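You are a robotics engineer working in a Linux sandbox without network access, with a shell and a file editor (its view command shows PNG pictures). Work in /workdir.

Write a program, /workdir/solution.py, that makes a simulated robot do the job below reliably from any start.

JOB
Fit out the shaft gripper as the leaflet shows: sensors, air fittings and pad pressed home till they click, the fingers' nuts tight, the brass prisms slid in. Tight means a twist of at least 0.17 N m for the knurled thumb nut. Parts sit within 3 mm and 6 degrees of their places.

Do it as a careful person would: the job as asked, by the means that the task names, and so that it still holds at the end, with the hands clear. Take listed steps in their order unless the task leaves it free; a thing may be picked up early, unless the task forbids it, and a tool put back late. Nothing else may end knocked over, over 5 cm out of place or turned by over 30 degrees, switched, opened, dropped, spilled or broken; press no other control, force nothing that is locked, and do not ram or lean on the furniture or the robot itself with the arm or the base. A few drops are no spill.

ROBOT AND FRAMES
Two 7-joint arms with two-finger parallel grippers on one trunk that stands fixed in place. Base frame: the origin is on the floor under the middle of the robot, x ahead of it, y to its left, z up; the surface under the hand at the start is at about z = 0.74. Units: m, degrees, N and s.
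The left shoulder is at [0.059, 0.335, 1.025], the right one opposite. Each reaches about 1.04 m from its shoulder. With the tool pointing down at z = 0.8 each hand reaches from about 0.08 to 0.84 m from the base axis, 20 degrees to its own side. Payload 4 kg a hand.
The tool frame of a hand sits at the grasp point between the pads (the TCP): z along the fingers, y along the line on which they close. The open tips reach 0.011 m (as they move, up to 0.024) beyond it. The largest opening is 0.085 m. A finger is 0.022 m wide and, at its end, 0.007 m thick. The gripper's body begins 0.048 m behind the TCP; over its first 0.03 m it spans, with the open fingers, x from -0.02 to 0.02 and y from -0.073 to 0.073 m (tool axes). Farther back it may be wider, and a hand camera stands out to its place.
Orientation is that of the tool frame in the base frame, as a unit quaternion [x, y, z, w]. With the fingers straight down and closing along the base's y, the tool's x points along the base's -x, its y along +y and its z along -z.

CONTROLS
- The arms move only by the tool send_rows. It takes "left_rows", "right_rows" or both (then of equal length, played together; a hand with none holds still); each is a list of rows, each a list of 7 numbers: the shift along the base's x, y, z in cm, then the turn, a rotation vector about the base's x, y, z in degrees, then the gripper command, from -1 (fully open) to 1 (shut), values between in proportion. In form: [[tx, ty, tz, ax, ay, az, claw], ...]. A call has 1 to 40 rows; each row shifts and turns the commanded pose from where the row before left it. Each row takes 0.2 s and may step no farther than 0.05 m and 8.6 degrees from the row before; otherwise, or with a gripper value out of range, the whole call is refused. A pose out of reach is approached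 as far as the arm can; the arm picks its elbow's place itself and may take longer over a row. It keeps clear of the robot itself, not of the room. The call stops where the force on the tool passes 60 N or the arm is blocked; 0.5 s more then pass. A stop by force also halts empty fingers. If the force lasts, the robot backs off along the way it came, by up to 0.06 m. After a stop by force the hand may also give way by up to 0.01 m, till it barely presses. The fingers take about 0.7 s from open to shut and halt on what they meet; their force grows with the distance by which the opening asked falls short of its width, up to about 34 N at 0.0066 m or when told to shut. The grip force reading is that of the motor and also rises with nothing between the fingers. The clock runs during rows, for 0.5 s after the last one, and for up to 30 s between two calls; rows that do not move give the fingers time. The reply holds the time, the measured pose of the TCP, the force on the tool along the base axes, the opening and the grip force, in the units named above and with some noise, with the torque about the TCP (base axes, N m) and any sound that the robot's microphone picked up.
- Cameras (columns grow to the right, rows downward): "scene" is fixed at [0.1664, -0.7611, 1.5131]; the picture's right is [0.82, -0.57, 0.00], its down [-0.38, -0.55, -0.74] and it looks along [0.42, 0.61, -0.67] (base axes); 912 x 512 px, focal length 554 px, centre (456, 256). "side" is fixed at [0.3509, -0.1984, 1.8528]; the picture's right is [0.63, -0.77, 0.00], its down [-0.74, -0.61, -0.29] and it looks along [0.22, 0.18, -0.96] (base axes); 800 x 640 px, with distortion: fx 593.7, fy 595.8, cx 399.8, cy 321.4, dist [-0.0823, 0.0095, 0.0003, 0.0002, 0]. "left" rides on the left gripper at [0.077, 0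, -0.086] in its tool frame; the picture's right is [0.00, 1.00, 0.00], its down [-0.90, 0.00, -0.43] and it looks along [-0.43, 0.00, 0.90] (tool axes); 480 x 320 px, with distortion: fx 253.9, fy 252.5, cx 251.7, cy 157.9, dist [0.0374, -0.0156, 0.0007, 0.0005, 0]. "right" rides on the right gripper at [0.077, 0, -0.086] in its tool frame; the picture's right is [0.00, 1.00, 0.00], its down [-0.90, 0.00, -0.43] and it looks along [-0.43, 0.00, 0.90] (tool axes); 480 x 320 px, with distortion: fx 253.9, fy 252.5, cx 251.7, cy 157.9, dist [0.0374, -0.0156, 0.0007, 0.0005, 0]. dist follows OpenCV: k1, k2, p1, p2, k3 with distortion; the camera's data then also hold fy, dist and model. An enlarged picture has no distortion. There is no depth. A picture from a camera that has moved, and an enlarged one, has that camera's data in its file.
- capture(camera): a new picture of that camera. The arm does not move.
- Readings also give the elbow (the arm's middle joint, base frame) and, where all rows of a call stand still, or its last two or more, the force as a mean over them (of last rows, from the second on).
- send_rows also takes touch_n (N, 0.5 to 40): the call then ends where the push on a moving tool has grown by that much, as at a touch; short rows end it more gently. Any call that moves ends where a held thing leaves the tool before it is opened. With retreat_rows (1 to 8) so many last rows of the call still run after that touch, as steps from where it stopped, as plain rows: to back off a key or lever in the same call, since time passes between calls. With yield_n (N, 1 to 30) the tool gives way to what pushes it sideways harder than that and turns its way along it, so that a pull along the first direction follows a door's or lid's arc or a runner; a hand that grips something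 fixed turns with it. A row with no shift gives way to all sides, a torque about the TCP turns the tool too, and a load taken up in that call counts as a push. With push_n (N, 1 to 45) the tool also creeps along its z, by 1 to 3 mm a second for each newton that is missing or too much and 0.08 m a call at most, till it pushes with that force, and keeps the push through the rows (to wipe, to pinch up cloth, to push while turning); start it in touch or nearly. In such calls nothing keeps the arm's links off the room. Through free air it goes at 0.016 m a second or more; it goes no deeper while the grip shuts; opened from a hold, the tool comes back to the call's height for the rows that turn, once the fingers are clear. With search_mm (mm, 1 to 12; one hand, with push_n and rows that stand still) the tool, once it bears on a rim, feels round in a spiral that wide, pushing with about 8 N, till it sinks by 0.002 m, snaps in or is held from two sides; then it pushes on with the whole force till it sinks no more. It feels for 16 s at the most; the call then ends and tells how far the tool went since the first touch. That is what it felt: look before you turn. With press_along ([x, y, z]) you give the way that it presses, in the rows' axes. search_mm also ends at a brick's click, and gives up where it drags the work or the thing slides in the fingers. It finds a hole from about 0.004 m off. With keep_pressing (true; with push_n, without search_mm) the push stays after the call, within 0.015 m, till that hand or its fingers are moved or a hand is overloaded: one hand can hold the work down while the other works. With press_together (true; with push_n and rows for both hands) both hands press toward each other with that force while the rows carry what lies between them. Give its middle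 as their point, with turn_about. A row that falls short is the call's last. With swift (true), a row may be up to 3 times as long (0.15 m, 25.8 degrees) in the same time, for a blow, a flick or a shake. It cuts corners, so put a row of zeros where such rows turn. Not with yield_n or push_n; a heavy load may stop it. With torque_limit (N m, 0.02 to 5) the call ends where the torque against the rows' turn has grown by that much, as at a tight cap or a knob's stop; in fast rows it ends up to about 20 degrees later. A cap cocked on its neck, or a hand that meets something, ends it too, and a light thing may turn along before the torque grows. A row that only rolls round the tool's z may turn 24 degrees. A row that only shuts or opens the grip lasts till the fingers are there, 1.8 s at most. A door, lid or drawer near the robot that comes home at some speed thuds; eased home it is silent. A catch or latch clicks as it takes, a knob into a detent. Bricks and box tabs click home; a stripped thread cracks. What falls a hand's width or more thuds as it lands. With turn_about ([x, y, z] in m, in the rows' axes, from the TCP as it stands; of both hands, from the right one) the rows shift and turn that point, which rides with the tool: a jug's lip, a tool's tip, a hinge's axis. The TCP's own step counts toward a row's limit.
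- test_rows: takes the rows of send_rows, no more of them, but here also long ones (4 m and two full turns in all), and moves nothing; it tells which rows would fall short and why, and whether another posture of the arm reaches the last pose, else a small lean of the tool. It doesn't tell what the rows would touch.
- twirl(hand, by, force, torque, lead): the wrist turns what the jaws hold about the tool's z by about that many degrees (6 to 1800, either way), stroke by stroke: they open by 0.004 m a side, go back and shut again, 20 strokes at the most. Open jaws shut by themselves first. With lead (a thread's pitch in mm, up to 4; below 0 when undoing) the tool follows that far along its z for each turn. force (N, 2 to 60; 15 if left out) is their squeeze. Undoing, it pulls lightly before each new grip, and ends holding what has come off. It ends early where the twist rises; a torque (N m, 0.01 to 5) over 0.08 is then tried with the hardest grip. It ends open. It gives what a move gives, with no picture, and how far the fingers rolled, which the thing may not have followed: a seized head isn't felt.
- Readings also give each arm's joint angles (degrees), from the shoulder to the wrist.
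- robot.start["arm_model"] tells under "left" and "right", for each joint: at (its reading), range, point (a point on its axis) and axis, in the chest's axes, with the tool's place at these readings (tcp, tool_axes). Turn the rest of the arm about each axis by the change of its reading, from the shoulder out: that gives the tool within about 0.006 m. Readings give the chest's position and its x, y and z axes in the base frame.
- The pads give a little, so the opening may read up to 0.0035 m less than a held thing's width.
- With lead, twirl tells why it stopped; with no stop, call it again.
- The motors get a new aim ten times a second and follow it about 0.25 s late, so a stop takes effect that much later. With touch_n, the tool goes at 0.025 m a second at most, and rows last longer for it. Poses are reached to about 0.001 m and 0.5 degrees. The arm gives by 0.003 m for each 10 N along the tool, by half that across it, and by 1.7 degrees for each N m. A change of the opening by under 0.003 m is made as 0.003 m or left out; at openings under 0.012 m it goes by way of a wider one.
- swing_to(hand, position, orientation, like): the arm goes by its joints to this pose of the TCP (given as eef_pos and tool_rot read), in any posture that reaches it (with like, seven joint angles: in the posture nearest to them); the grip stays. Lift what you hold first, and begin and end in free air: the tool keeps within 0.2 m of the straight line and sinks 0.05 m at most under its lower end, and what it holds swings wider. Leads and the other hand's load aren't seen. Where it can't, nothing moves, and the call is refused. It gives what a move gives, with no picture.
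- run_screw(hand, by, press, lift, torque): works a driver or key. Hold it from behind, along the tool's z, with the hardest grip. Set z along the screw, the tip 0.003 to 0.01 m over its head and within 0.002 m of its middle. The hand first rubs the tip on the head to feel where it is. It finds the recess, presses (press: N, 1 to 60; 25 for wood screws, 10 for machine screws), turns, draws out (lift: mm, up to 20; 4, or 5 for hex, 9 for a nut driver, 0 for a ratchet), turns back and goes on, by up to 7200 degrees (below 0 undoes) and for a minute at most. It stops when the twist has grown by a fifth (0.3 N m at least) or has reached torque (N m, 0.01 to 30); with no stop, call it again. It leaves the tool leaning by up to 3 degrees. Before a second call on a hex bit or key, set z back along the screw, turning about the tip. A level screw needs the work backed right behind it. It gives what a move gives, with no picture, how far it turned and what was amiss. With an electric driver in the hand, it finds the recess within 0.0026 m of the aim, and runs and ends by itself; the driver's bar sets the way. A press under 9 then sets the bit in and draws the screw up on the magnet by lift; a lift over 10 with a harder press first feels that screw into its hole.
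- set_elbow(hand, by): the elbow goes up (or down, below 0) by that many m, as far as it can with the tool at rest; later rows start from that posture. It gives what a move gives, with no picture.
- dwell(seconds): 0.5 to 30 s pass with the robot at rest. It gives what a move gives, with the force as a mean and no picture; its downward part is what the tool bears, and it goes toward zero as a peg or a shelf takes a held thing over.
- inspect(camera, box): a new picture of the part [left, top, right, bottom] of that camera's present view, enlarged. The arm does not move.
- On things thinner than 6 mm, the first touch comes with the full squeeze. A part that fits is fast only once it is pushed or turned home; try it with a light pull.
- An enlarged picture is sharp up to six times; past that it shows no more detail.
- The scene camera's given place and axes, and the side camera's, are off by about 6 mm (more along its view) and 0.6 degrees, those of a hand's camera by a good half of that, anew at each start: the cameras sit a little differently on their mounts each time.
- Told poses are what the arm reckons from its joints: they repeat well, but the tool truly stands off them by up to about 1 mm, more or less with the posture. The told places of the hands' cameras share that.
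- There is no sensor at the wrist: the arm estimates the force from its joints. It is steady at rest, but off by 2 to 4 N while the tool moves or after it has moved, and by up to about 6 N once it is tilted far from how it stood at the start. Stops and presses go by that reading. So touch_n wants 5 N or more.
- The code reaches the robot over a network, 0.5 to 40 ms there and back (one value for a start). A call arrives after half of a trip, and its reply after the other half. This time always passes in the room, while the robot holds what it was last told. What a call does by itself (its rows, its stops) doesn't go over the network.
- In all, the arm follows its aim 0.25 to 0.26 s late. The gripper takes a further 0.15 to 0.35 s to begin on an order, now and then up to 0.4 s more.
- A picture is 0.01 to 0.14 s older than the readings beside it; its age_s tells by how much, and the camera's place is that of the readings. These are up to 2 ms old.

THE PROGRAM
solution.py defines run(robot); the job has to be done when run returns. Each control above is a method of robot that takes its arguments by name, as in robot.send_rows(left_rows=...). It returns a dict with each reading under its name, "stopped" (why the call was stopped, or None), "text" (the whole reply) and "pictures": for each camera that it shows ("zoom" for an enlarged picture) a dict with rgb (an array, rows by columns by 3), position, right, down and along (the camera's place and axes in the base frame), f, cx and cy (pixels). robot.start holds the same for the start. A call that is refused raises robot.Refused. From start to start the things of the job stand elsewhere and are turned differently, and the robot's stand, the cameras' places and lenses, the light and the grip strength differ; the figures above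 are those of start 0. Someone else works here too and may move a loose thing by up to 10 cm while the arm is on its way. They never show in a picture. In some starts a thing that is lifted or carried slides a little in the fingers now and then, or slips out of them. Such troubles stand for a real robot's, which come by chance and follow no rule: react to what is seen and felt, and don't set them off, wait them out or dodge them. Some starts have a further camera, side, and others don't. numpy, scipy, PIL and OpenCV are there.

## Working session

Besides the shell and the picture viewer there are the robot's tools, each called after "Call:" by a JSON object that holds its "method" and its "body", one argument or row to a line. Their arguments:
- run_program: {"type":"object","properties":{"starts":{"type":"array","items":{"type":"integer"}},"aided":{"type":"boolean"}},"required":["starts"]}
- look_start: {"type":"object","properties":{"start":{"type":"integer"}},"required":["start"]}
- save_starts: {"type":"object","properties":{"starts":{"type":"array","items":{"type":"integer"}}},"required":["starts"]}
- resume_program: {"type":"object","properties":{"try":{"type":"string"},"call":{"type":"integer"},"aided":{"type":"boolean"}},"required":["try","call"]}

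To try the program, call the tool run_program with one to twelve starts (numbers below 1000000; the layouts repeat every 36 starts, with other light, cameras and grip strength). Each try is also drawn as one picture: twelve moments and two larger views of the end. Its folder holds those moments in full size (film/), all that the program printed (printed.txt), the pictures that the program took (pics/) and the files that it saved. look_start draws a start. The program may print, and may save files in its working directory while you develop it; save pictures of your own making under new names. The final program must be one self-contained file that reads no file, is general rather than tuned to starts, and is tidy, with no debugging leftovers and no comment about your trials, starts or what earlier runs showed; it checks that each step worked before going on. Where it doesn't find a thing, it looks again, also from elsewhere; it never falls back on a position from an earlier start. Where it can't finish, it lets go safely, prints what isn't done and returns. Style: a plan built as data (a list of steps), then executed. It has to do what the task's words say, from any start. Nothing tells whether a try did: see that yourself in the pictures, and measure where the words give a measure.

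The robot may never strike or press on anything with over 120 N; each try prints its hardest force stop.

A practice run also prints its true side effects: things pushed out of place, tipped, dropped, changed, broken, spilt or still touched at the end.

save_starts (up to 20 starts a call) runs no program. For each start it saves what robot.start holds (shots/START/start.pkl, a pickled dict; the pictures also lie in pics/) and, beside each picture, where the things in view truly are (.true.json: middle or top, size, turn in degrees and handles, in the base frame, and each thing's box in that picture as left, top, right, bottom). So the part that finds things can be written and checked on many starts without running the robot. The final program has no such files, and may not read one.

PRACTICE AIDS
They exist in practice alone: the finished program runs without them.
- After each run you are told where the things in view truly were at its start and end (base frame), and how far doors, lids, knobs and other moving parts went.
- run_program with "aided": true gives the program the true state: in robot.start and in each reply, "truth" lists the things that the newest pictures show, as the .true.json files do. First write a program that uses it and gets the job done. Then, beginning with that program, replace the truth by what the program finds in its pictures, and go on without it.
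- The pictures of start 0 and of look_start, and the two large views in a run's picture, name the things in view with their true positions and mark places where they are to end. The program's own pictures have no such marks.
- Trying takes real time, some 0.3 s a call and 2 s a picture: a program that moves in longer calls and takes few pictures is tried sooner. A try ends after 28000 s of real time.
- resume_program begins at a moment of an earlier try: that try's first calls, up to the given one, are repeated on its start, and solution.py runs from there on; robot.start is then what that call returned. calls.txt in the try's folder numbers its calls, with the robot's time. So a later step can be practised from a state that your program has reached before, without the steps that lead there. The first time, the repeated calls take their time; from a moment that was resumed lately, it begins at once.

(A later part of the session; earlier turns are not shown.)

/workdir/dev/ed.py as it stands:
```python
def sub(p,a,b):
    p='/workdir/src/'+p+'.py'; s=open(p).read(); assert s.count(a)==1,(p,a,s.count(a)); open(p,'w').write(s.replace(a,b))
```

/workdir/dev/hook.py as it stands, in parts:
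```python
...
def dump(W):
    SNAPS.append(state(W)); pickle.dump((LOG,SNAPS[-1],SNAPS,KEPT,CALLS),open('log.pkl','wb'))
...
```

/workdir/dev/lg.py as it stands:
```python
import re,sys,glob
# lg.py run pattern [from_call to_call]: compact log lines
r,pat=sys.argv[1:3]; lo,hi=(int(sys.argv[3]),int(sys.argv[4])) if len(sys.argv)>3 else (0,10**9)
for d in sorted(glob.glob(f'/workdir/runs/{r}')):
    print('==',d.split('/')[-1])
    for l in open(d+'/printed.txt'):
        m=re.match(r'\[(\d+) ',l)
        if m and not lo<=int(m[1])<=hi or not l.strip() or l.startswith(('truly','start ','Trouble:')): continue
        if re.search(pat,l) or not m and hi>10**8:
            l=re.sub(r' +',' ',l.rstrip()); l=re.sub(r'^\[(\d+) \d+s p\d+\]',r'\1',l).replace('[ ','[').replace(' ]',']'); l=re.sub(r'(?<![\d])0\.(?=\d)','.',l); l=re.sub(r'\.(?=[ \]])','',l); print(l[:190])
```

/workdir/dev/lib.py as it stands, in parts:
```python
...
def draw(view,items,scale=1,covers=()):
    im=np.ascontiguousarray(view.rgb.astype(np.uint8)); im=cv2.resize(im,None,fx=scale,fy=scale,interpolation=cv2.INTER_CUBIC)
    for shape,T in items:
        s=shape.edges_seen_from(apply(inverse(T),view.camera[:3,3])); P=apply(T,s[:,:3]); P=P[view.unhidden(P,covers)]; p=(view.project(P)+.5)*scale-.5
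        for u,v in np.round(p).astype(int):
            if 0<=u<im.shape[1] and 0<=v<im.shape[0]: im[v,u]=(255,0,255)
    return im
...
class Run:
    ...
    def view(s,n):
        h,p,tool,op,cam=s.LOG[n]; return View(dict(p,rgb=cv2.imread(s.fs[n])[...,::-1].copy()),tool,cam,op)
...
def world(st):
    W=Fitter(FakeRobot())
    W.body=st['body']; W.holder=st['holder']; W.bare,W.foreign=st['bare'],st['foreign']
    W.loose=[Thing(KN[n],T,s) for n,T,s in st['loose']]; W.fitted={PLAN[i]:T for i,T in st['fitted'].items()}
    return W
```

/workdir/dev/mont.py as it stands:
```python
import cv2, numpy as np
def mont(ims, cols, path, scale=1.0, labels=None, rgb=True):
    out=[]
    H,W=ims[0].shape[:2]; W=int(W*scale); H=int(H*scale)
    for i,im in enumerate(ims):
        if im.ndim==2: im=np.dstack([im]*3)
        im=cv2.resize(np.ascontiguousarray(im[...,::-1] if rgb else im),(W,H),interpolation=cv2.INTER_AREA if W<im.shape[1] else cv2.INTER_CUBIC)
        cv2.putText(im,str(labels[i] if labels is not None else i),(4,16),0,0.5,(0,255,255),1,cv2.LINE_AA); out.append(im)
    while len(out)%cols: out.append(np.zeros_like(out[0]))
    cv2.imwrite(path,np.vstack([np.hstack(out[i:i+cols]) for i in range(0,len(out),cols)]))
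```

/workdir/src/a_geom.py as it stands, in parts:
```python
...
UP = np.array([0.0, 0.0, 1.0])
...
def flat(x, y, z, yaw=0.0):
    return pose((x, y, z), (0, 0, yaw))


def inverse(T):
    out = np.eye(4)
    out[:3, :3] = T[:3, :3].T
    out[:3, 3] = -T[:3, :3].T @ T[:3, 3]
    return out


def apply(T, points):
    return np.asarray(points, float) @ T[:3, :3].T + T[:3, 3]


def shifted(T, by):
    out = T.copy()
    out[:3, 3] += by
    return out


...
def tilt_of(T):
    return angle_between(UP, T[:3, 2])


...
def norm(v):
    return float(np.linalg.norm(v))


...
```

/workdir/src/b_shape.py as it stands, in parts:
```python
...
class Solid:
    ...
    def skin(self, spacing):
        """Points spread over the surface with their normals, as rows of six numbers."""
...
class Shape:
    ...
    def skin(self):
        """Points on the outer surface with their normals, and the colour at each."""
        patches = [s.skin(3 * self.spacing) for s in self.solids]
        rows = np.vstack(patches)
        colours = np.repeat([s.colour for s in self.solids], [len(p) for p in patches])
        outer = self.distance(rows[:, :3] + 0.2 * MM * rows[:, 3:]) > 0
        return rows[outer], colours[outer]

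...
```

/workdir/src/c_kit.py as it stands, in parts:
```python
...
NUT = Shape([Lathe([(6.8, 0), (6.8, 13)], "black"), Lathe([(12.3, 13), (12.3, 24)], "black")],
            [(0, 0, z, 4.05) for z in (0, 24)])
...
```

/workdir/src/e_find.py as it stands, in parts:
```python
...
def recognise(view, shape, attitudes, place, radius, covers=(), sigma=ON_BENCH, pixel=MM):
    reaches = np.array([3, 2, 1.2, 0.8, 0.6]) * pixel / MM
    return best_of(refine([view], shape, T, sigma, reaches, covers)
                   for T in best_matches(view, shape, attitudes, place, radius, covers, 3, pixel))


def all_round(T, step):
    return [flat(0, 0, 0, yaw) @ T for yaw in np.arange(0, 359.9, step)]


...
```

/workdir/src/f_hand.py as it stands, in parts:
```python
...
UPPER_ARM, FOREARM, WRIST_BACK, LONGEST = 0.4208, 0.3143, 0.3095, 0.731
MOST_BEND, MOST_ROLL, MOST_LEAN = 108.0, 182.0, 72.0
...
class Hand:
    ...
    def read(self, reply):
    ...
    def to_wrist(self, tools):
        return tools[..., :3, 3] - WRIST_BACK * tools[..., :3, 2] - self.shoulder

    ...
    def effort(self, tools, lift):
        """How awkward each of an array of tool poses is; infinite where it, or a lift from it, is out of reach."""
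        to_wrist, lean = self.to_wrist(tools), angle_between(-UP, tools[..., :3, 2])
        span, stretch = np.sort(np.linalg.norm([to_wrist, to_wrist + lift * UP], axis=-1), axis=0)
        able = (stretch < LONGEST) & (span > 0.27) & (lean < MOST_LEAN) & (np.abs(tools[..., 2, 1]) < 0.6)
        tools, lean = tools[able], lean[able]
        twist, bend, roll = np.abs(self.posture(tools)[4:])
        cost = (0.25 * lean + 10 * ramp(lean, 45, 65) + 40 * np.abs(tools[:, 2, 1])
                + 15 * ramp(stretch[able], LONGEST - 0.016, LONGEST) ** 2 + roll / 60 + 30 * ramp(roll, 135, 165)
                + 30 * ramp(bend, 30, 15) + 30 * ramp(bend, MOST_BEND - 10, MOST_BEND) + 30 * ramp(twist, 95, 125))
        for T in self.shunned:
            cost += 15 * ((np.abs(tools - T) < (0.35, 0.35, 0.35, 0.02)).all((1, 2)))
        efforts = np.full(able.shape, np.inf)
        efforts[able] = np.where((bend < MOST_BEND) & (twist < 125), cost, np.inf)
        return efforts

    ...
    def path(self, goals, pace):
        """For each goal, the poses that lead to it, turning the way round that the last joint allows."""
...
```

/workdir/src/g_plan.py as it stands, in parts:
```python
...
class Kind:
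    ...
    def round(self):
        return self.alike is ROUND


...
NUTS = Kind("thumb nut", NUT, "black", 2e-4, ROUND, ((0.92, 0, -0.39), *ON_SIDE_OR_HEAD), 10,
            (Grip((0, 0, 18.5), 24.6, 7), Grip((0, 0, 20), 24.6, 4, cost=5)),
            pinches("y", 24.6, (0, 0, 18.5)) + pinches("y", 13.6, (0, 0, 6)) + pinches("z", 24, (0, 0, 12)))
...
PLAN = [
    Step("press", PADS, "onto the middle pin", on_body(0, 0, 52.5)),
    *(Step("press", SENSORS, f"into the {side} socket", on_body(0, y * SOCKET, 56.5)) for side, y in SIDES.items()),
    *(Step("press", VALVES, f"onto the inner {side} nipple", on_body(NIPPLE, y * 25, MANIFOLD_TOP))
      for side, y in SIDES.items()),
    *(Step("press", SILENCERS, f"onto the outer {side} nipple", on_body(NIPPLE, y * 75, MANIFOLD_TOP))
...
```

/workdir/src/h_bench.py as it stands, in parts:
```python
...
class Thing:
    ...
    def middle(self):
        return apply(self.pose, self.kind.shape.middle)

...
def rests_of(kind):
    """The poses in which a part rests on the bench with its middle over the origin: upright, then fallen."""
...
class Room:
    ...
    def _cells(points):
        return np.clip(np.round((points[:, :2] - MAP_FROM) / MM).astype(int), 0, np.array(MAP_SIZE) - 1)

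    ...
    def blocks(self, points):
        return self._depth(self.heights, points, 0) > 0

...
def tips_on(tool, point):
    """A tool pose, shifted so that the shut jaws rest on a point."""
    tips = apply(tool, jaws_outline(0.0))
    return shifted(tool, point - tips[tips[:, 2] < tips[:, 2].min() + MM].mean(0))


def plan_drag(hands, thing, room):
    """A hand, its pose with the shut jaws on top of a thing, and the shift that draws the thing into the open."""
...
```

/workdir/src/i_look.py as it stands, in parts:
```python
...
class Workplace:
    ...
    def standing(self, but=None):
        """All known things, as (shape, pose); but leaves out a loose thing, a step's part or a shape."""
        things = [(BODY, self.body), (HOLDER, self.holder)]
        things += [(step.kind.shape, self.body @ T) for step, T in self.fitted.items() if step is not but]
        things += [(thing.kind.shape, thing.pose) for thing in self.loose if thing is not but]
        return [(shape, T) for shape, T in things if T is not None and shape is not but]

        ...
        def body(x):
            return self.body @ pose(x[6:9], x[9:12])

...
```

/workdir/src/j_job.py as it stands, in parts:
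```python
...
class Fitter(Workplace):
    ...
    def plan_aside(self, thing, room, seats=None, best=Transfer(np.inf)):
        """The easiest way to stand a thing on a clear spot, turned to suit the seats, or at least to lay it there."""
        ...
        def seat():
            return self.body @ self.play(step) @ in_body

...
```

```bash
cd /workdir; python dev/lg.py '032_start85' '.' | awk '$1>=1040 && $1<=1175' | grep -v better | cut -c1-260 | head -90
```

```text
1041 watch 361 .77 [0 0 -.1] .75 .0244
1042 body 362 .75 [-.1 .1 0]
1043 miss [.2 -.2 11.7 0 .1 -.2] [-.2 -.8 .6]
1044 at [.4 -.1 5.6 -.4 -.1 -.2] [.4 -.7 2.1]
1047 check 363 .77 [.3 .5 5.9 0 -.2 0]
1047 STEPDONE 13 fallen left [] missing 0
1047 STEP screw a thumb nut onto the front right stud
1047 take left cost 26 lean 35 35 y (0, 0, 18.5) .0 [.939 .238 .752] seat
1049 pre 364 .84 [.1 .4 -.5 0 0 0]
1053 watch 365 .86 [.1 0 .1] .84 .0248
1056 DROPPED row 7 [.115 .077 .181]
1056 TROUBLE the thumb nut slipped out of the jaws
1056 STEP screw a thumb nut onto the front right stud
1060 367 [.785 .076 .752] 67 .6
1060 DRAG thumb nut left [.785 .076 .752] 67 [-.144 .909] by [-0 -.03] lean 45
1064 dragged [-.5 -30.2 -2] [1.4 .4 1.6]
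1065 STEP screw a thumb nut onto the front right stud
1069 369 [.783 .076 .751] 67 .67
1069 DRAG thumb nut left [.783 .076 .751] 67 [-.2 .899] by [-0 -.03] lean 45
1073 dragged [.3 -30.5 -1.9] [1 .6 1.3]
1074 STEP screw a thumb nut onto the front right stud
1078 371 [.783 .076 .751] 67 .66
1078 DRAG thumb nut left [.783 .076 .751] 67 [-.198 .899] by [-0 -.03] lean 45
1082 dragged [0 -29.8 -1.9] [1.5 .9 2.9]
1083 STEP screw a thumb nut onto the front right stud
1087 373 [.783 .076 .751] 67 .67
1087 DRAG thumb nut left [.783 .076 .751] 67 [-.199 .899] by [-0 -.03] lean 45
1091 dragged [.3 -30.3 -2] [.9 -.2 2.6]
1092 STEP screw a thumb nut onto the front right stud
1096 375 [.783 .076 .752] 67 .68
1096 DRAG thumb nut left [.783 .076 .752] 67 [-.198 .899] by [-0 -.03] lean 45
1100 dragged [-.5 -30.2 -3.4] [.4 .3 2.7]
1101 STEP screw a thumb nut onto the front right stud
1105 377 [.783 .076 .752] 67 .68
1105 DRAG thumb nut left [.783 .076 .752] 67 [-.197 .899] by [-0 -.03] lean 45
1109 dragged [.4 -30.4 -2.9] [.8 .4 1.5]
1110 STEP screw a thumb nut onto the front right stud
1114 379 [.783 .076 .752] 67 .67
1114 DRAG thumb nut left [.783 .076 .752] 67 [-.199 .899] by [-0 -.03] lean 45
1118 dragged [-.7 -30.4 -2.9] [1.4 .4 2.7]
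1119 STEP screw a thumb nut onto the front right stud
1123 381 [.783 .076 .751] 67 .66
1123 DRAG thumb nut left [.783 .076 .751] 67 [-.2 .899] by [-0 -.03] lean 45
1127 dragged [-.1 -30.3 -2.4] [1.1 -.5 .8]
1128 STEP screw a thumb nut onto the front right stud
1132 383 [.783 .076 .752] 67 .65
1132 DRAG thumb nut left [.783 .076 .752] 67 [-.199 .899] by [-0 -.03] lean 45
1136 dragged [-.6 -30.6 -3.3] [1.5 -.1 1.7]
1137 STEP screw a thumb nut onto the front right stud
1141 385 [.783 .076 .752] 67 .67
1141 DRAG thumb nut left [.783 .076 .752] 67 [-.198 .899] by [-0 -.03] lean 45
1145 dragged [-.3 -30.1 -1.6] [1.1 .6 1]
1146 STEP screw a thumb nut onto the front right stud
1150 387 [.783 .076 .752] 67 .67
1150 DRAG thumb nut left [.783 .076 .752] 67 [-.199 .899] by [-0 -.03] lean 45
1154 dragged [-.7 -30.3 -2.6] [1.5 -.3 .7]
1155 FAILED 14 fallen left [] missing 1
1155 STEP slide a prism into the back left finger
1159 389 [.783 .076 .751] 67 .66
1159 take left cost 36 lean 10 10 x (0, 0, 31.5) .0 [.597 -.152 .758] seat
1161 pre 390 .87 [-.1 .1 .1 0 0 .7]
1165 watch 391 .86 [.4 .1 0] .86 .0248
1166 HEARD thud
1168 DROPPED row 6 [-.008 -.038 .203]
1168 TROUBLE the prism slipped out of the jaws
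1168 STEP slide a prism into the back left finger
```

```bash
cd /workdir/dev; rm -f ../v/a.png; python - <<'EOF'
from lib import *
r=Run('032_start85')
ims=[draw(r.view(n),[]) for n in (366,367,369,371)]
print([i.shape for i in ims])
ims=[cv2.resize(i,(600,400)) for i in ims]
cv2.imwrite('../v/a.png',np.vstack([np.hstack(ims[:2]),np.hstack(ims[2:])])[...,::-1])
for i in range(1069,1075):
    n,k,rep=r.CALLS[i]
    print(i,n,[ (a,len(b)) if isinstance(b,list) else (a,b) for a,b in k.items()], rep.get('left_eef_pos'), rep.get('left_wrist_force'), rep.get('stopped'))
EOF
```

```text
[(320, 480, 3), (320, 480, 3), (320, 480, 3), (320, 480, 3)]
1069 send_rows [('left_rows', 1)] [0.7457, 0.0618, 0.9354] [0.0, -0.4, 0.9] None
1070 send_rows [('left_rows', 34)] [0.7852, 0.0865, 0.8098] [1.1, 0.5, 1.6] None
1071 send_rows [('left_rows', 6), ('touch_n', 6.0)] [0.786, 0.0865, 0.79] [0.8, -0.8, 2.8] stopped in row 6 (left hand): the force on the tool changed by as much as was asked; the commanded pose now lies on the row's line, as far along as the tool got
1072 send_rows [('left_rows', 7), ('touch_n', 18)] [0.7859, 0.0558, 0.788] [1.0, 0.6, 1.3] None
1073 send_rows [('left_rows', 3)] [0.7858, 0.0564, 0.8187] [0.4, 0.6, 0.9] None
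1074 send_rows [('left_rows', 34)] [0.7447, 0.0614, 0.9347] [0.4, -0.5, 1.8] None
```

View /workdir/v/a.png

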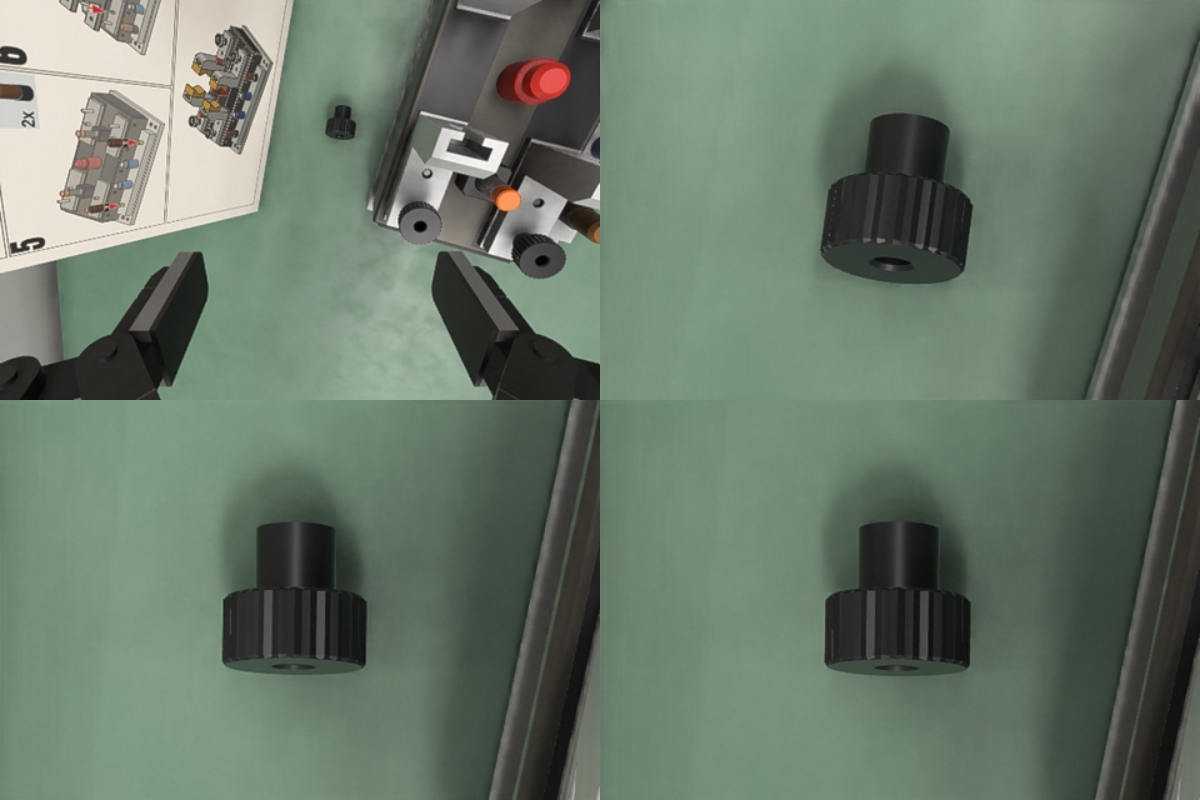

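```bash
cd /workdir/dev; cat t_dead.py; rm -f ../v/a.png; python - <<'EOF'
from lib import *
r=Run('032_start85')
print([(i,s['call']) for i,s in enumerate(r.SNAPS)])
st=[s for s in r.SNAPS if s['call']<=1047][-1]
W=world(st)
v=r.view(369)
atts=[T for rest in rests_of(NUTS) for T in all_round(rest,7.5)]
f=recognise(v,NUT,atts,np.array([.783,.076,.751]),NUT.radius,W.standing())
th=Thing(NUTS,f.pose); print(th.middle,f.score)
W.loose=[t for t in W.loose if t.kind is not NUTS]+[th]
pickle.dump((st,f.pose),open('/tmp/gapnut.pkl','wb'))
room=W.room(but=th)
H=room.heights
i,j=room._cells(th.middle[None])[0]
im=np.uint8(np.clip(H[i-250:i+200,j-250:j+250]/0.28,0,1)**0.5*255)
im=cv2.applyColorMap(im,cv2.COLORMAP_JET); cv2.circle(im,(250,250),12,(255,255,255),1)
cv2.imwrite('../v/a.png',cv2.resize(im[::-1,::-1],None,fx=1.6,fy=1.6))
print(np.round(H[i-60:i+100:4,j]*1000))
EOF
```

```text
from lib import *
ims=[]
for a in sys.argv[1:]:
    r,si,pic=a.split(':'); R=Run(r); st=R.SNAPS[int(si)]; W=world(st)
    t=[t for t in W.loose if t.fallen][0]; room=W.room()
    i,j=room._cells(t.middle[None])[0]; H=np.pad(room.heights,150)[i:i+300,j:j+300][::-1,::-1]
    im=cv2.applyColorMap(np.uint8(np.clip(np.sqrt(H/.15)*255,0,255)),cv2.COLORMAP_TURBO); cv2.circle(im,(150,150),2,(255,255,255))
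    ims.append(np.hstack([im,cv2.resize(cv2.imread(R.fs[int(pic)]),(450,300))]))
if len(ims)%2: ims.append(ims[0]*0)
cv2.imwrite('../v/a.png',np.vstack([np.hstack(ims[i:i+2]) for i in range(0,len(ims),2)]))
[(0, 81), (1, 135), (2, 192), (3, 236), (4, 370), (5, 474), (6, 541), (7, 596), (8, 677), (9, 758), (10, 830), (11, 873), (12, 932), (13, 988), (14, 1047), (15, 1155), (16, 1257), (17, 1585), (18, 1839), (19, 2076), (20, 2082)]
[0.783 0.076 0.751] 0.6701466576193881
[72. 72. 72. 51. 12.  0.  0.  0.  0.  0.  0.  0.  0.  0.  0.  0.  0.  0.  0.  0.  0.  0.  0.  0.  0.  0.  0.  0.  0.  0.  0.  0.  0. 40. 47. 55. 62. 69. 76. 83.]
```

View /workdir/v/a.png

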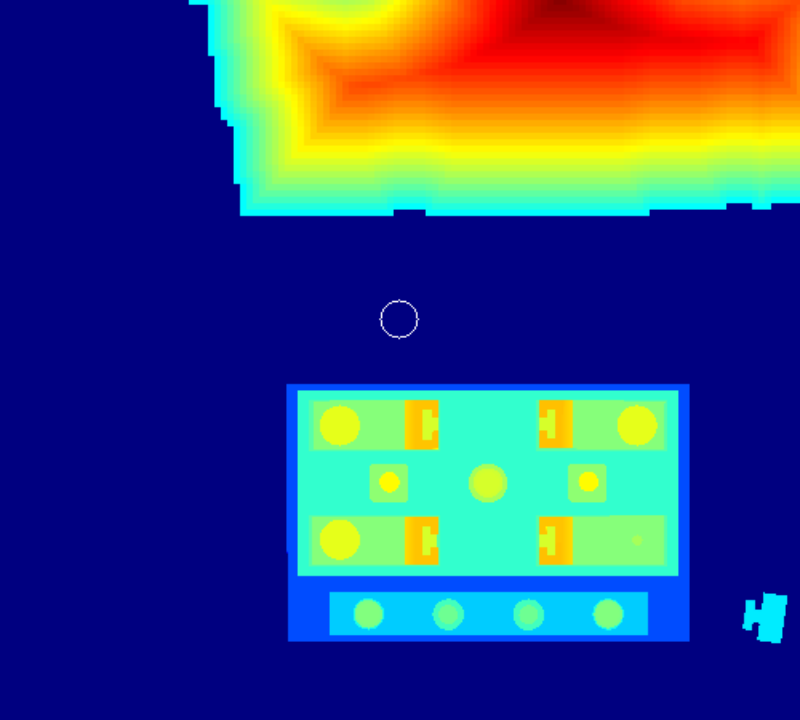

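```bash
cd /workdir/dev; ls -t | head -30; cat t_left.py; cat ../src/c_kit.py | sed -n 60,108p
```

```text
drop2.py
t_gs.py
pb.pkl
o2.txt
o1.txt
t_fin2.py
t_pb2.py
t_pb.py
t_fin.py
res.py
t_empty.py
t_left.py
full.py
t_x.py
t_dead.py
t_n2.py
t_sc.py
t10.py
t_z.py
t_give.py
t9.py
t_tw.py
L
ed.py
drop.py
t_noplan.py
t_loc.py
t_sens.py
t_chg.py
t_bv.py
from lib import *
for a in sys.argv[1:]:
    r,si,step=a.split(':'); R=Run(r); st=R.SNAPS[int(si)]; W=world(st); W.search=lambda *a:False
    for t in W.loose:
        if t.fallen:
            print(r,t.kind.name,t.middle,apply(inverse(W.body),t.middle),round(tilt_of(t.pose)),'axis',t.pose[:3,2])
            t0=time.time(); d=plan_drag(W.hands,t,W.room(but=t)); print('  drag',d and (d[0].name,round(180-tilt_of(d[1])),d[2]),time.time()-t0)
    t0=time.time()
    m=W.choose(PLAN[int(step)])
    print(' ->',*((m.thing.kind.name,m.hand.name,round(m.cost),m.grasp.grip,round(180-tilt_of(m.start@m.grasp.tool)),round(180-tilt_of(m.goal@m.grasp.tool))) if m else ()),time.time()-t0)
SILENCER = Shape([Lathe([(9.5, 0), (9.5, 15.1)], "black"), Lathe([(8.5, 15.1), (8.5, 38), (6.5, 41)], "brown")])
NUT = Shape([Lathe([(6.8, 0), (6.8, 13)], "black"), Lathe([(12.3, 13), (12.3, 24)], "black")],
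            [(0, 0, z, 4.05) for z in (0, 24)])
HOLDER = Shape([bevelled_post(0, 0, 54, 24, 3.5, 0, 23.5, "wood")], [(s * 28, 0, 23.5, 7.5) for s in (-1, 1)], 1.5)
JAW = make_jaw()
JAW_WITH_LINKS = Shape(JAW.solids + [
    box(-7.5, 7.5, 6.6, 13.2, -40, -6, "black", False),
    Solid([(s * x, y, z) for s in (-1, 1)
           for x, y, z in ((13.5, 1, -38), (13.5, 14, -37), (13.5, 31, -46), (20, 1, -62), (20, 38, -62),
                           (20, -8, -100), (20, 50, -100))], "black", False)], spacing=5.0)
PALM = Shape([*(Solid([(a * x, b * y, z) for a, b in CORNERS for x, y, z in quarter], "black")
                for quarter in (((20, 22, -48), (30, 43, -80), (38, 43, -100)),
                                ((13.5, 52, -49), (13.5, 63, -60), (13.5, 67, -75), (13.5, 60, -85)))),
              Lathe([(46, -340), (46, -130), (38, -100)], "black", sides=12),
              box(-56, -34, -18, 18, -121, -85, "black"), box(38, 99, -15, 15, -118, -82, "black"),
              box(38, 78, -46, 46, -170, -130, "black")], spacing=5.0)

CAMERA_MOUNT = pose((0.077, 0, -0.086), (0, -25.5, 0)) @ flat(0, 0, 0, 90)
WIDEST = 0.0853


def tip_depth(opening):
    """How far the jaws' tips reach beyond the TCP."""
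    return np.sqrt(0.0575 ** 2 - (opening / 2 - 0.0057) ** 2) - 0.0327


def jaw_poses(opening):
    return [flat(0, 0, 0, yaw) @ pose((0, opening / 2 + 0.1 * MM, tip_depth(opening))) for yaw in (0, 180)]


def outside(shape):
    return np.vstack([shape.corners, shape.samples[:, :3], shape.skin[0][:, :3]])


@cache
def palm_outline():
    return outside(PALM)


@cache
def jaws_outline(opening):
    skins = [solid.skin(0.005)[:, :3] for solid in JAW_WITH_LINKS.solids]
    jaw = np.vstack([outside(JAW)[::2], outside(JAW_WITH_LINKS), *skins])
    return np.vstack([apply(T, jaw[jaw[:, 2] > -0.08]) for T in jaw_poses(opening)])


def hand_outline(opening):
    """Points on the whole hand, in the tool's frame."""
    return np.vstack([palm_outline(), jaws_outline(round(opening, 3))])
```

```bash
cd /workdir; for r in runs/0{2,3}*; do if grep -q DRAG $r/printed.txt; then echo $r; grep -E "DRAG|dragged|FAILED" $r/printed.txt | cut -c1-150 | head -8; fi; done | head -120; cat dev/full.py dev/drop.py dev/drop2.py
```

```text
runs/027_start73
[151 208s p71] DRAG sensor left [0.636 0.211 0.801] 90 [-0.525  0.851] by [0.   0.03] lean 0
[155 249s p71] dragged [-0.7 30.4 -0.2] [-2.5  2.5  1. ]
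[528 876s p192] DRAG silencer right [ 0.543 -0.019  0.757] 116 [-0.22  -0.869] by [-0.029  0.008] lean 0
[533 910s p192] dragged [-28.7   7.5   0.1] [1.3 0.8 0.5]
[663 1133s p239] DRAG finger left [0.673 0.114 0.839] 90 [ 0.047 -0.999] by [-0.029 -0.008] lean 0
[667 1173s p239] dragged [-28.7  -7.6  -2.6] [-0.5 -0.8 -2.1]
[875 1586s p312] DRAG thumb nut left [0.692 0.45  0.752] 90 [0.026 1.   ] by [-0.008  0.029] lean 0
[879 1598s p312] dragged [-6.8 29.7 -0.9] [-3.   1.3  1.8]
runs/027_start74
[481 785s p187] DRAG silencer left [ 0.585 -0.106  0.749] 92 [ 0.117 -0.992] by [-0.026  0.015] lean 0
[486 804s p187] dragged [-25.7  15.6  -0.6] [ 0.4 -2.   3.9]
[674 1157s p245] DRAG finger left [0.48  0.183 0.755] 90 [-0.997 -0.075] by [-0.029 -0.008] lean 0
[678 1174s p245] dragged [-28.5  -7.4  -0.3] [ 3.1 -1.7  3.1]
[941 1624s p338] FAILED 14 fallen left ['thumb nut'] missing 0
[1109 1877s p387] DRAG prism left [0.735 0.044 0.752] 90 [ 0.458 -0.889] by [-0.   -0.03] lean 15
[1113 1886s p387] dragged [  2.5 -27.9  21.9] [ 3.3 -0.1  0.9]
[1118 1891s p389] DRAG prism left [0.735 0.044 0.752] 90 [-0.459  0.889] by [-0.   -0.03] lean 15
runs/027_start75
[95 101s p62] DRAG pad right [ 0.784 -0.066  0.752] 90 [ 0.223 -0.975] by [-0.015  0.026] lean 15
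[99 114s p62] dragged [-13.5  26.2  -1.1] [ 1.8 -0.5  5.1]
[269 384s p121] DRAG sensor left [0.759 0.057 0.808] 90 [0.56  0.828] by [0.029 0.008] lean 15
[273 421s p121] dragged [28.7  8.1 -3.8] [-1.6 -0.4  0.2]
[683 1176s p258] DRAG finger left [0.762 0.179 0.848] 20 [-0.067 -0.336] by [-0.029 -0.008] lean 15
[687 1216s p258] dragged [-28.5  -8.2  -2. ] [-0.3 -0.6  0.3]
[855 1587s p329] DRAG finger left [0.704 0.145 0.837] 14 [ 0.008 -0.235] by [-0.029 -0.008] lean 0
[859 1627s p329] dragged [-28.8  -8.3   2.2] [ 0.9 -0.5  5.4]
runs/028_start75
[20 2394s p9] DRAG prism left [0.696 0.123 0.805] 90 [0.647 0.762] by [-0.03  0.  ] lean 0
[24 2436s p9] dragged [-29.3   0.5  -0.3] [0.4 1.2 6.4]
runs/029_start73
[17 2274s p6] DRAG prism right [0.657 0.111 0.804] 90 [0.049 0.999] by [0.03 0.  ] lean 15
[22 2320s p6] dragged [30.1 -0.4 -1.3] [-1.4 -0.1  4.6]
runs/030_start74
[2 0s p0] DRAG prism right [0.735 0.044 0.752] 90 [ 0.458 -0.889] by [-0.   -0.03] lean 30
[6 1794s p0] dragged [-0.4  0.2 -6.6] [1.1 0.4 0.8]
[560 2676s p169] FAILED 18 fallen left ['thumb nut']
runs/032_start85
[273 385s p116] DRAG throttle valve right [0.612 0.079 0.78 ] 90 [0.299 0.954] by [-0.029 -0.008] lean 0
[278 430s p116] dragged [-29.3  -7.7  -2.2] [0.6 0.5 0. ]
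[295 458s p122] DRAG throttle valve left [0.609 0.072 0.78 ] 90 [0.325 0.946] by [-0.03  0.  ] lean 0
[299 496s p122] dragged [-30.2  -0.3  -2.5] [1.  0.7 0.5]
[1060 1863s p368] DRAG thumb nut left [0.785 0.076 0.752] 67 [-0.144  0.909] by [-0.   -0.03] lean 45
[1064 1875s p368] dragged [ -0.5 -30.2  -2. ] [1.4 0.4 1.6]
[1069 1881s p370] DRAG thumb nut left [0.783 0.076 0.751] 67 [-0.2    0.899] by [-0.   -0.03] lean 45
[1073 1897s p370] dragged [  0.3 -30.5  -1.9] [1.  0.6 1.3]
runs/032_start87
[267 399s p122] DRAG sensor left [0.651 0.06  0.798] 90 [0.329 0.944] by [0.03 0.  ] lean 15
[271 436s p122] dragged [30.  -0.1 -7.5] [-2.4 -0.3  0.4]
def run(robot):
    W=Fitter(Spy(robot)); to_do=list(PLAN)
    try:
        if W.persist(W.survey):
            dump(W); note('FOUND',[sum(t.kind is k for t in W.loose) for k in KINDS])
            while to_do and W.persist(W.advance,to_do[0]): to_do.pop(0); dump(W)
            W.persist(W.review)
        W.persist(W.stand_clear)
    except Exception: traceback.print_exc(file=sys.stdout)
    note('FAILED' if to_do or len(W.fitted)<19 else 'ALLDONE',len(to_do))
    dump(W); print(' '*3000)
RNG=np.random.default_rng()
DROP={'armed':False,'rows':(4,10)}
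_travel=Workplace.travel
def travel(self,hand,goal,load=(),descend=True):
    if len(load) and DROP['armed']:
        DROP['armed']=False
        def play(steps):
            k=int(min(RNG.integers(*DROP['rows']),len(steps)-2))-1
            op=1-2*(hand.opening+.012)/WIDEST
            rows=[[float(v) for v in (*(np.array(s[:3])*100),*s[3:],1.0 if i<k else op)] for i,s in enumerate(steps[:k+3])]
            hand.read(hand.robot.send_rows(**{hand.name+'_rows':rows})); hand.hold_still(2); hand.set_opening(0)
            note('DROPPED row',k,np.round(apply(inverse(self.body),hand.pose[:3,3]),3))
            raise Trouble('dropped')
        hand.play=play
        try: return _travel(self,hand,goal,load,descend)
        finally: del hand.play
    return _travel(self,hand,goal,load,descend)
Workplace.travel=travel
Fitter.tighten=lambda s,st:None
ORDER=(0,1,3,5,7,11,15)
def run(robot):
    W=Fitter(Spy(robot))
    try:
        W.survey(); dump(W)
        note('FOUND',[sum(t.kind is k for t in W.loose) for k in KINDS])
        for i in ORDER:
            DROP['armed']=True
            ok=W.persist(W.advance,PLAN[i]); dump(W)
            note('STEPDONE' if ok else 'FAILED',i,'fallen left',[t.kind.name for t in W.loose if t.fallen],'missing',W.at_hand(PLAN[i].kind)[1])
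            if not ok and i==7: break
    except Exception: traceback.print_exc(file=sys.stdout)
    dump(W); print(' '*3000)
ATTEMPTS=8
DROP['rows']=(4,17)
FORCE=[0]
_choose=Fitter.choose
def choose(self,step):
    m=_choose(self,step)
    if m and m.thing.fallen and not m.thing.upright and FORCE[0]:
        FORCE[0]=0
        if self.drag_clear(m.thing): m=_choose(self,step)
    return m
Fitter.choose=choose
def run(robot):
    W=Fitter(Spy(robot))
    try:
        W.survey(); dump(W)
        note('FOUND',[sum(t.kind is k for t in W.loose) for k in KINDS])
        for i in range(19):
            DROP['armed']=True; FORCE[0]=RNG.random()<PDRAG
            if i>10 and PLAN[7+(i-7)%4] not in W.fitted: continue
            ok=W.persist(W.advance,PLAN[i]); dump(W)
            note('STEPDONE' if ok else 'FAILED',i,'fallen left',[t.kind.name for t in W.loose if t.fallen],'missing',W.at_hand(PLAN[i].kind)[1])
        W.persist(W.review)
    except Exception: traceback.print_exc(file=sys.stdout)
    dump(W); print(' '*3000)
ATTEMPTS=12; PDRAG=0
```

```bash
cd /workdir/dev; python - <<'EOF'
from ed import sub
sub('f_hand','''        able = (stretch < LONGEST) & (span > 0.27) & (lean < MOST_LEAN) & (np.abs(tools[..., 2, 1]) < 0.6)
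''','''        from_other_arm = np.linalg.norm(to_wrist[..., :2] + (0, 2 * self.shoulder[1]), axis=-1)
        able = ((stretch < LONGEST) & (span > 0.27) & (from_other_arm > 0.19)
                & (lean < MOST_LEAN) & (np.abs(tools[..., 2, 1]) < 0.6))
''')
EOF
cat > t_gap.py <<'EOF'
from lib import *
import lib
rng=np.random.default_rng(int(sys.argv[1]))
runs=sorted(glob.glob('/workdir/runs/026_*')+glob.glob('/workdir/runs/031_*'))
SN={r:pickle.load(open(r+'/log.pkl','rb'))[2] for r in runs[int(sys.argv[1])%2::2]}
cases=[]; n=0; t0=time.time()
while time.time()-t0<float(sys.argv[2]):
    r=list(SN)[rng.integers(len(SN))]; si=int(rng.integers(0,19)); st=SN[r][si]; W=world(st); kind=PLAN[si].kind
    mine=[t for t in W.loose if t.kind is kind]; W.loose.remove(mine[rng.integers(len(mine))])
    room=W.room()
    for _ in range(200):
        p=apply(W.body,(rng.uniform(-.19,.19),rng.uniform(-.2,.2),0))
        rest=rests_of(kind)[rng.integers(len(rests_of(kind)))]
        T=flat(*p[:2],0,rng.uniform(0,360))@rest
        if not room.blocks(apply(T,kind.shape.skin[0][:,:3])+0.002*UP): break
    th=Thing(kind,T); W.loose.append(th); n+=1
    seats=[W.body@PLAN[si].seat@t for t in kind.alike]
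    m=W.plan_aside(th,room)
    if not m.hand:
        print(n,os.path.basename(r),si,kind.name,'at',th.middle,'in body',apply(inverse(W.body),th.middle)[:2],round(tilt_of(T)),flush=True)
        cases.append((r,si,[(t.kind.name,t.pose,t.score) for t in W.loose]))
print(len(cases),'of',n)
pickle.dump(cases,open(f'/tmp/gap{sys.argv[1]}.pkl','wb'))
EOF
python t_gap.py 0 300 > o1.txt & python t_gap.py 1 300 > o2.txt; wait; cat o1.txt o2.txt
```

```text
2 031_start76 17 prism at [0.719 0.137 0.755] in body [0.087 0.017] 90
6 026_start68 13 thumb nut at [ 0.765 -0.069  0.751] in body [0.084 0.01 ] 67
28 031_start76 15 prism at [ 0.724 -0.009  0.755] in body [ 0.093 -0.129] 90
77 026_start62 16 prism at [0.716 0.06  0.752] in body [ 0.086 -0.01 ] 90
84 026_start64 15 prism at [ 0.741 -0.044  0.755] in body [ 0.11  -0.014] 90
120 026_start70 16 prism at [ 0.823 -0.022  0.752] in body [ 0.093 -0.093] 90
122 031_start78 8 finger at [ 0.802 -0.204  0.749] in body [ 0.17  -0.075] 137
126 026_start70 13 thumb nut at [0.829 0.146 0.751] in body [0.097 0.076] 67
129 031_start82 13 thumb nut at [0.728 0.009 0.752] in body [0.097 0.038] 180
159 026_start64 13 thumb nut at [ 0.794 -0.1    0.751] in body [ 0.163 -0.07 ] 67
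232 026_start62 16 prism at [0.724 0.156 0.754] in body [0.093 0.086] 90
288 031_start80 1 sensor at [ 0.776 -0.218  0.746] in body [ 0.144 -0.189] 90
398 026_start70 14 thumb nut at [0.808 0.036 0.752] in body [ 0.077 -0.034] 0
443 031_start78 12 thumb nut at [ 0.513 -0.035  0.751] in body [-0.118  0.094] 67
445 026_start64 11 thumb nut at [ 0.715 -0.002  0.751] in body [0.083 0.028] 67
465 031_start82 16 prism at [0.786 0.035 0.755] in body [0.155 0.064] 90
492 026_start70 18 prism at [ 0.852 -0.04   0.752] in body [ 0.12 -0.11] 90
501 026_start70 15 prism at [ 0.849 -0.028  0.758] in body [ 0.116 -0.1  ] 0
512 026_start68 4 throttle valve at [ 0.759 -0.023  0.749] in body [0.078 0.056] 90
546 026_start70 11 thumb nut at [0.807 0.095 0.752] in body [0.076 0.025] 0
551 026_start62 11 thumb nut at [0.711 0.087 0.751] in body [0.08  0.016] 67
609 031_start80 15 prism at [0.722 0.011 0.755] in body [0.091 0.041] 90
620 026_start68 8 finger at [ 0.786 -0.099  0.755] in body [ 0.107 -0.02 ] 90
656 026_start64 12 thumb nut at [ 0.717 -0.071  0.751] in body [ 0.086 -0.041] 67
701 031_start76 12 thumb nut at [ 0.525 -0.059  0.751] in body [-0.107 -0.179] 67
711 026_start70 17 prism at [0.817 0.174 0.752] in body [0.086 0.104] 90
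785 031_start82 15 prism at [0.748 0.01  0.752] in body [0.118 0.039] 90
809 031_start76 18 prism at [0.721 0.15  0.752] in body [0.089 0.029] 90
837 026_start64 12 thumb nut at [0.72  0.027 0.752] in body [0.089 0.057] 0
857 031_start78 18 prism at [ 0.734 -0.047  0.755] in body [0.103 0.082] 90
934 026_start68 16 prism at [ 0.765 -0.07   0.752] in body [0.085 0.009] 90
936 026_start70 14 thumb nut at [0.808 0.156 0.751] in body [0.078 0.086] 67
957 026_start68 9 finger at [ 0.789 -0.01   0.776] in body [0.108 0.069] 0
33 of 989
19 026_start71 14 thumb nut at [ 0.714 -0.019  0.752] in body [ 0.083 -0.089] 90
75 031_start83 15 prism at [0.721 0.017 0.752] in body [ 0.091 -0.052] 90
79 026_start63 18 prism at [ 0.742 -0.075  0.754] in body [ 0.111 -0.045] 90
201 026_start63 18 prism at [ 0.736 -0.068  0.752] in body [ 0.105 -0.038] 90
208 026_start63 12 thumb nut at [0.71  0.018 0.751] in body [0.079 0.047] 67
248 026_start65 17 prism at [0.717 0.018 0.758] in body [0.085 0.049] 0
260 031_start77 13 thumb nut at [ 0.65  -0.068  0.752] in body [ 0.019 -0.139] 90
262 031_start83 18 prism at [0.725 0.061 0.752] in body [ 0.094 -0.008] 90
266 026_start69 16 prism at [ 0.776 -0.069  0.755] in body [ 0.096 -0.086] 90
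296 031_start83 15 prism at [0.718 0.135 0.752] in body [0.086 0.066] 90
409 031_start77 18 prism at [0.754 0.102 0.752] in body [0.123 0.032] 90
477 026_start69 17 prism at [0.766 0.098 0.755] in body [0.084 0.08 ] 90
481 026_start67 8 finger at [0.831 0.202 0.749] in body [0.149 0.182] 137
496 031_start79 13 thumb nut at [ 0.756 -0.036  0.752] in body [ 0.075 -0.056] 0
499 031_start81 15 prism at [0.737 0.029 0.752] in body [0.107 0.058] 90
549 026_start67 12 thumb nut at [0.775 0.01  0.752] in body [ 0.094 -0.01 ] 0
580 026_start65 3 throttle valve at [0.801 0.108 0.749] in body [0.17  0.137] 90
614 031_start79 18 prism at [ 0.763 -0.085  0.758] in body [ 0.08  -0.105] 0
696 031_start79 15 prism at [ 0.825 -0.016  0.752] in body [ 0.144 -0.036] 90
775 026_start67 14 thumb nut at [0.803 0.029 0.752] in body [0.122 0.009] 0
808 026_start69 13 thumb nut at [ 0.768 -0.079  0.752] in body [ 0.086 -0.098] 90
830 031_start77 15 prism at [0.722 0.073 0.755] in body [0.091 0.004] 90
847 026_start69 16 prism at [0.786 0.034 0.754] in body [0.105 0.017] 90
871 031_start79 14 thumb nut at [0.792 0.006 0.751] in body [ 0.11  -0.015] 67
893 031_start79 8 finger at [ 0.844 -0.111  0.749] in body [ 0.162 -0.133] 137
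931 031_start81 6 silencer at [ 0.704 -0.013  0.76 ] in body [0.073 0.017] 0
935 031_start83 9 finger at [0.78  0.26  0.755] in body [0.149 0.189] 90
939 026_start69 12 thumb nut at [0.768 0.054 0.751] in body [0.087 0.034] 67
28 of 1003
```

```bash
cd /workdir/dev; cat > t_gap2.py <<'EOF'
from lib import *
cases=pickle.load(open(f'/tmp/gap{sys.argv[1]}.pkl','rb')); SN={}
if len(sys.argv)>2: exec(open(sys.argv[2]).read())
res=[]
for r,si,loose in cases:
    if r not in SN: SN[r]=pickle.load(open(r+'/log.pkl','rb'))[2]
    W=world(dict(SN[r][si],loose=loose)); th=W.loose[-1]; room=W.room(but=th); out=[]; t0=time.time(); ok=False
    p0=apply(inverse(W.body),th.middle)[:2]
    for k in range(6):
        d=plan_drag(W.hands,th,room)
        if not d: out.append('none'); break
        out.append(f'{d[0].name[0]}{round(180-tilt_of(d[1]))}{"B" if d[1][2,3]<tips_on(d[1],th.middle)[2,3]+.005 else "T"}{np.round(d[2][:2]*100).astype(int)}')
        th.pose=shifted(th.pose,d[2])
        if W.plan_aside(th,room).hand: ok=True; break
    res.append(k+1 if ok else 0)
    print(os.path.basename(r),si,th.kind.name,p0,round(tilt_of(th.pose)),'OK' if ok else 'DEAD',*out,f'{time.time()-t0:.0f}s',flush=True)
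print(res)
EOF
timeout 550 python t_gap2.py 0 > o1.txt & timeout 550 python t_gap2.py 1 > o2.txt; wait; cat o1.txt o2.txt | cut -c1-170
```

```text
031_start76 17 prism [0.087 0.017] 90 OK l0T[ 2 -3] 2s
026_start68 13 thumb nut [0.084 0.01 ] 67 DEAD none 1s
031_start76 15 prism [ 0.093 -0.129] 90 OK l15T[ 0 -3] 0s
026_start62 16 prism [ 0.086 -0.01 ] 90 OK l0T[ 2 -3] r30T[ 0 -3] r15T[ 0 -3] 1s
026_start64 15 prism [ 0.11  -0.014] 90 DEAD l30T[-1  3] r15T[0 3] l30T[ 0 -3] r15T[0 3] l30T[ 0 -3] r15T[0 3] 2s
026_start70 16 prism [ 0.093 -0.093] 90 OK r30T[ 1 -3] 0s
031_start78 8 finger [ 0.17  -0.075] 137 OK r15T[-3  1] 7s
026_start70 13 thumb nut [0.097 0.076] 67 OK l15T[0 3] l15T[0 3] 1s
031_start82 13 thumb nut [0.097 0.038] 180 OK r15T[ 1 -3] 2s
026_start64 13 thumb nut [ 0.163 -0.07 ] 67 DEAD r45T[0 3] r45T[ 0 -3] r45T[0 3] r45T[ 0 -3] r45T[0 3] r45T[ 0 -3] 12s
026_start62 16 prism [0.093 0.086] 90 OK l0T[ 1 -3] l0T[ 0 -3] l0T[ 0 -3] 1s
031_start80 1 sensor [ 0.144 -0.189] 90 OK r15T[-1  3] 1s
026_start70 14 thumb nut [ 0.077 -0.034] 0 DEAD none 1s
031_start78 12 thumb nut [-0.118  0.094] 67 OK l0T[0 3] 0s
026_start64 11 thumb nut [0.083 0.028] 67 OK l30T[ 3 -2] 1s
031_start82 16 prism [0.155 0.064] 90 OK l15T[-3  0] 0s
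026_start70 18 prism [ 0.12 -0.11] 90 DEAD r30T[-2  2] r30T[ 0 -3] r30T[0 3] r30T[ 0 -3] r30T[0 3] r30T[ 0 -3] 1s
026_start70 15 prism [ 0.116 -0.1  ] 0 DEAD r45T[-1  3] r30T[ 0 -3] r30T[0 3] r30T[ 0 -3] r30T[0 3] r30T[ 0 -3] 1s
026_start68 4 throttle valve [0.078 0.056] 90 OK r15T[3 1] 1s
026_start70 11 thumb nut [0.076 0.025] 0 DEAD none 1s
026_start62 11 thumb nut [0.08  0.016] 67 OK l15T[ 2 -2] 0s
031_start80 15 prism [0.091 0.041] 90 DEAD l15T[ 1 -3] r15T[0 3] l15T[ 0 -3] r15T[0 3] l15T[ 0 -3] r15T[0 3] 3s
026_start68 8 finger [ 0.107 -0.02 ] 90 OK r15T[-1  3] r45T[0 3] l30T[0 3] 1s
026_start64 12 thumb nut [ 0.086 -0.041] 67 OK r15T[2 3] 0s
031_start76 12 thumb nut [-0.107 -0.179] 67 OK l15T[3 0] 0s
026_start70 17 prism [0.086 0.104] 90 DEAD l15T[ 2 -3] l15T[0 3] l15T[ 0 -3] l15T[0 3] l15T[ 0 -3] l15T[0 3] 2s
031_start82 15 prism [0.118 0.039] 90 DEAD r15T[-2 -3] r15T[0 3] r15T[ 0 -3] r15T[0 3] r15T[ 0 -3] r15T[0 3] 2s
031_start76 18 prism [0.089 0.029] 90 OK l15T[ 2 -3] 0s
026_start64 12 thumb nut [0.089 0.057] 0 OK l30T[ 2 -3] 1s
031_start78 18 prism [0.103 0.082] 90 OK l30T[0 3] 0s
026_start68 16 prism [0.085 0.009] 90 DEAD none 1s
026_start70 14 thumb nut [0.078 0.086] 67 DEAD none 1s
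026_start68 9 finger [0.108 0.069] 0 OK r15T[-1  3] 0s
[1, 0, 1, 3, 0, 1, 1, 2, 1, 0, 3, 1, 0, 1, 1, 1, 0, 0, 1, 0, 1, 0, 3, 1, 1, 0, 0, 1, 1, 1, 0, 0, 1]
026_start71 14 thumb nut [ 0.083 -0.089] 90 OK r15T[2 2] 1s
031_start83 15 prism [ 0.091 -0.052] 90 DEAD r15T[ 1 -3] r15T[0 3] r15T[ 0 -3] r15T[0 3] r15T[ 0 -3] r15T[0 3] 4s
026_start63 18 prism [ 0.111 -0.045] 90 DEAD r15T[-1  3] r15T[ 0 -3] r0T[0 3] r15T[ 0 -3] r0T[0 3] r15T[ 0 -3] 3s
026_start63 18 prism [ 0.105 -0.038] 90 DEAD r15T[0 3] r30T[0 3] r30T[0 3] l15T[ 0 -3] r30T[0 3] l15T[ 0 -3] 2s
026_start63 12 thumb nut [0.079 0.047] 67 OK l30T[ 3 -2] 0s
026_start65 17 prism [0.085 0.049] 0 DEAD l15T[ 2 -3] r15T[0 3] l15T[ 0 -3] r15T[0 3] l15T[ 0 -3] r15T[0 3] 2s
031_start77 13 thumb nut [ 0.019 -0.139] 90 OK r0T[-2 -2] 0s
031_start83 18 prism [ 0.094 -0.008] 90 OK r30T[ 1 -3] r15T[ 0 -3] r30T[ 0 -3] 1s
026_start69 16 prism [ 0.096 -0.086] 90 DEAD r15T[1 3] r45T[0 3] none 2s
031_start83 15 prism [0.086 0.066] 90 OK l15T[ 2 -3] 0s
031_start77 18 prism [0.123 0.032] 90 DEAD l15T[-2 -2] l0T[ 0 -3] l30T[1 3] l30T[-1 -3] l30T[1 3] l30T[-1 -3] 3s
026_start69 17 prism [0.084 0.08 ] 90 OK l15T[ 2 -3] l15T[0 3] 1s
026_start67 8 finger [0.149 0.182] 137 OK l15T[-2 -3] l15T[-2 -2] l15T[-1 -3] l15T[ 0 -3] l15T[ 0 -3] 7s
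031_start79 13 thumb nut [ 0.075 -0.056] 0 DEAD r30T[3 1] r45T[1 3] none 3s
031_start81 15 prism [0.107 0.058] 90 DEAD l30T[-1 -3] l30T[0 3] l30T[ 0 -3] l30T[0 3] l30T[ 0 -3] l30T[0 3] 2s
026_start67 12 thumb nut [ 0.094 -0.01 ] 0 DEAD none 2s
026_start65 3 throttle valve [0.17  0.137] 90 OK l45T[-2  2] 1s
031_start79 18 prism [ 0.08  -0.105] 0 OK r15T[2 2] 0s
031_start79 15 prism [ 0.144 -0.036] 90 OK l30T[-3  0] l30T[ 2 -2] 1s
026_start67 14 thumb nut [0.122 0.009] 0 DEAD none 1s
026_start69 13 thumb nut [ 0.086 -0.098] 90 OK r45T[2 3] 0s
031_start77 15 prism [0.091 0.004] 90 DEAD l0T[ 1 -3] l15T[ 0 -3] r15T[ 0 -3] r15T[0 3] r15T[ 0 -3] r15T[0 3] 2s
026_start69 16 prism [0.105 0.017] 90 DEAD none 1s
031_start79 14 thumb nut [ 0.11  -0.015] 67 DEAD none 1s
031_start79 8 finger [ 0.162 -0.133] 137 OK r30T[-2 -3] 0s
031_start81 6 silencer [0.073 0.017] 0 OK r15T[3 1] 1s
031_start83 9 finger [0.149 0.189] 90 OK l15T[-2 -3] 0s
026_start69 12 thumb nut [0.087 0.034] 67 DEAD l45T[2 3] l45T[ 0 -3] l45T[0 3] l45T[ 0 -3] l45T[0 3] l45T[ 0 -3] 5s
[1, 0, 0, 0, 1, 0, 1, 3, 0, 1, 0, 2, 5, 0, 0, 0, 1, 1, 2, 0, 1, 0, 0, 0, 1, 1, 1, 0]
```

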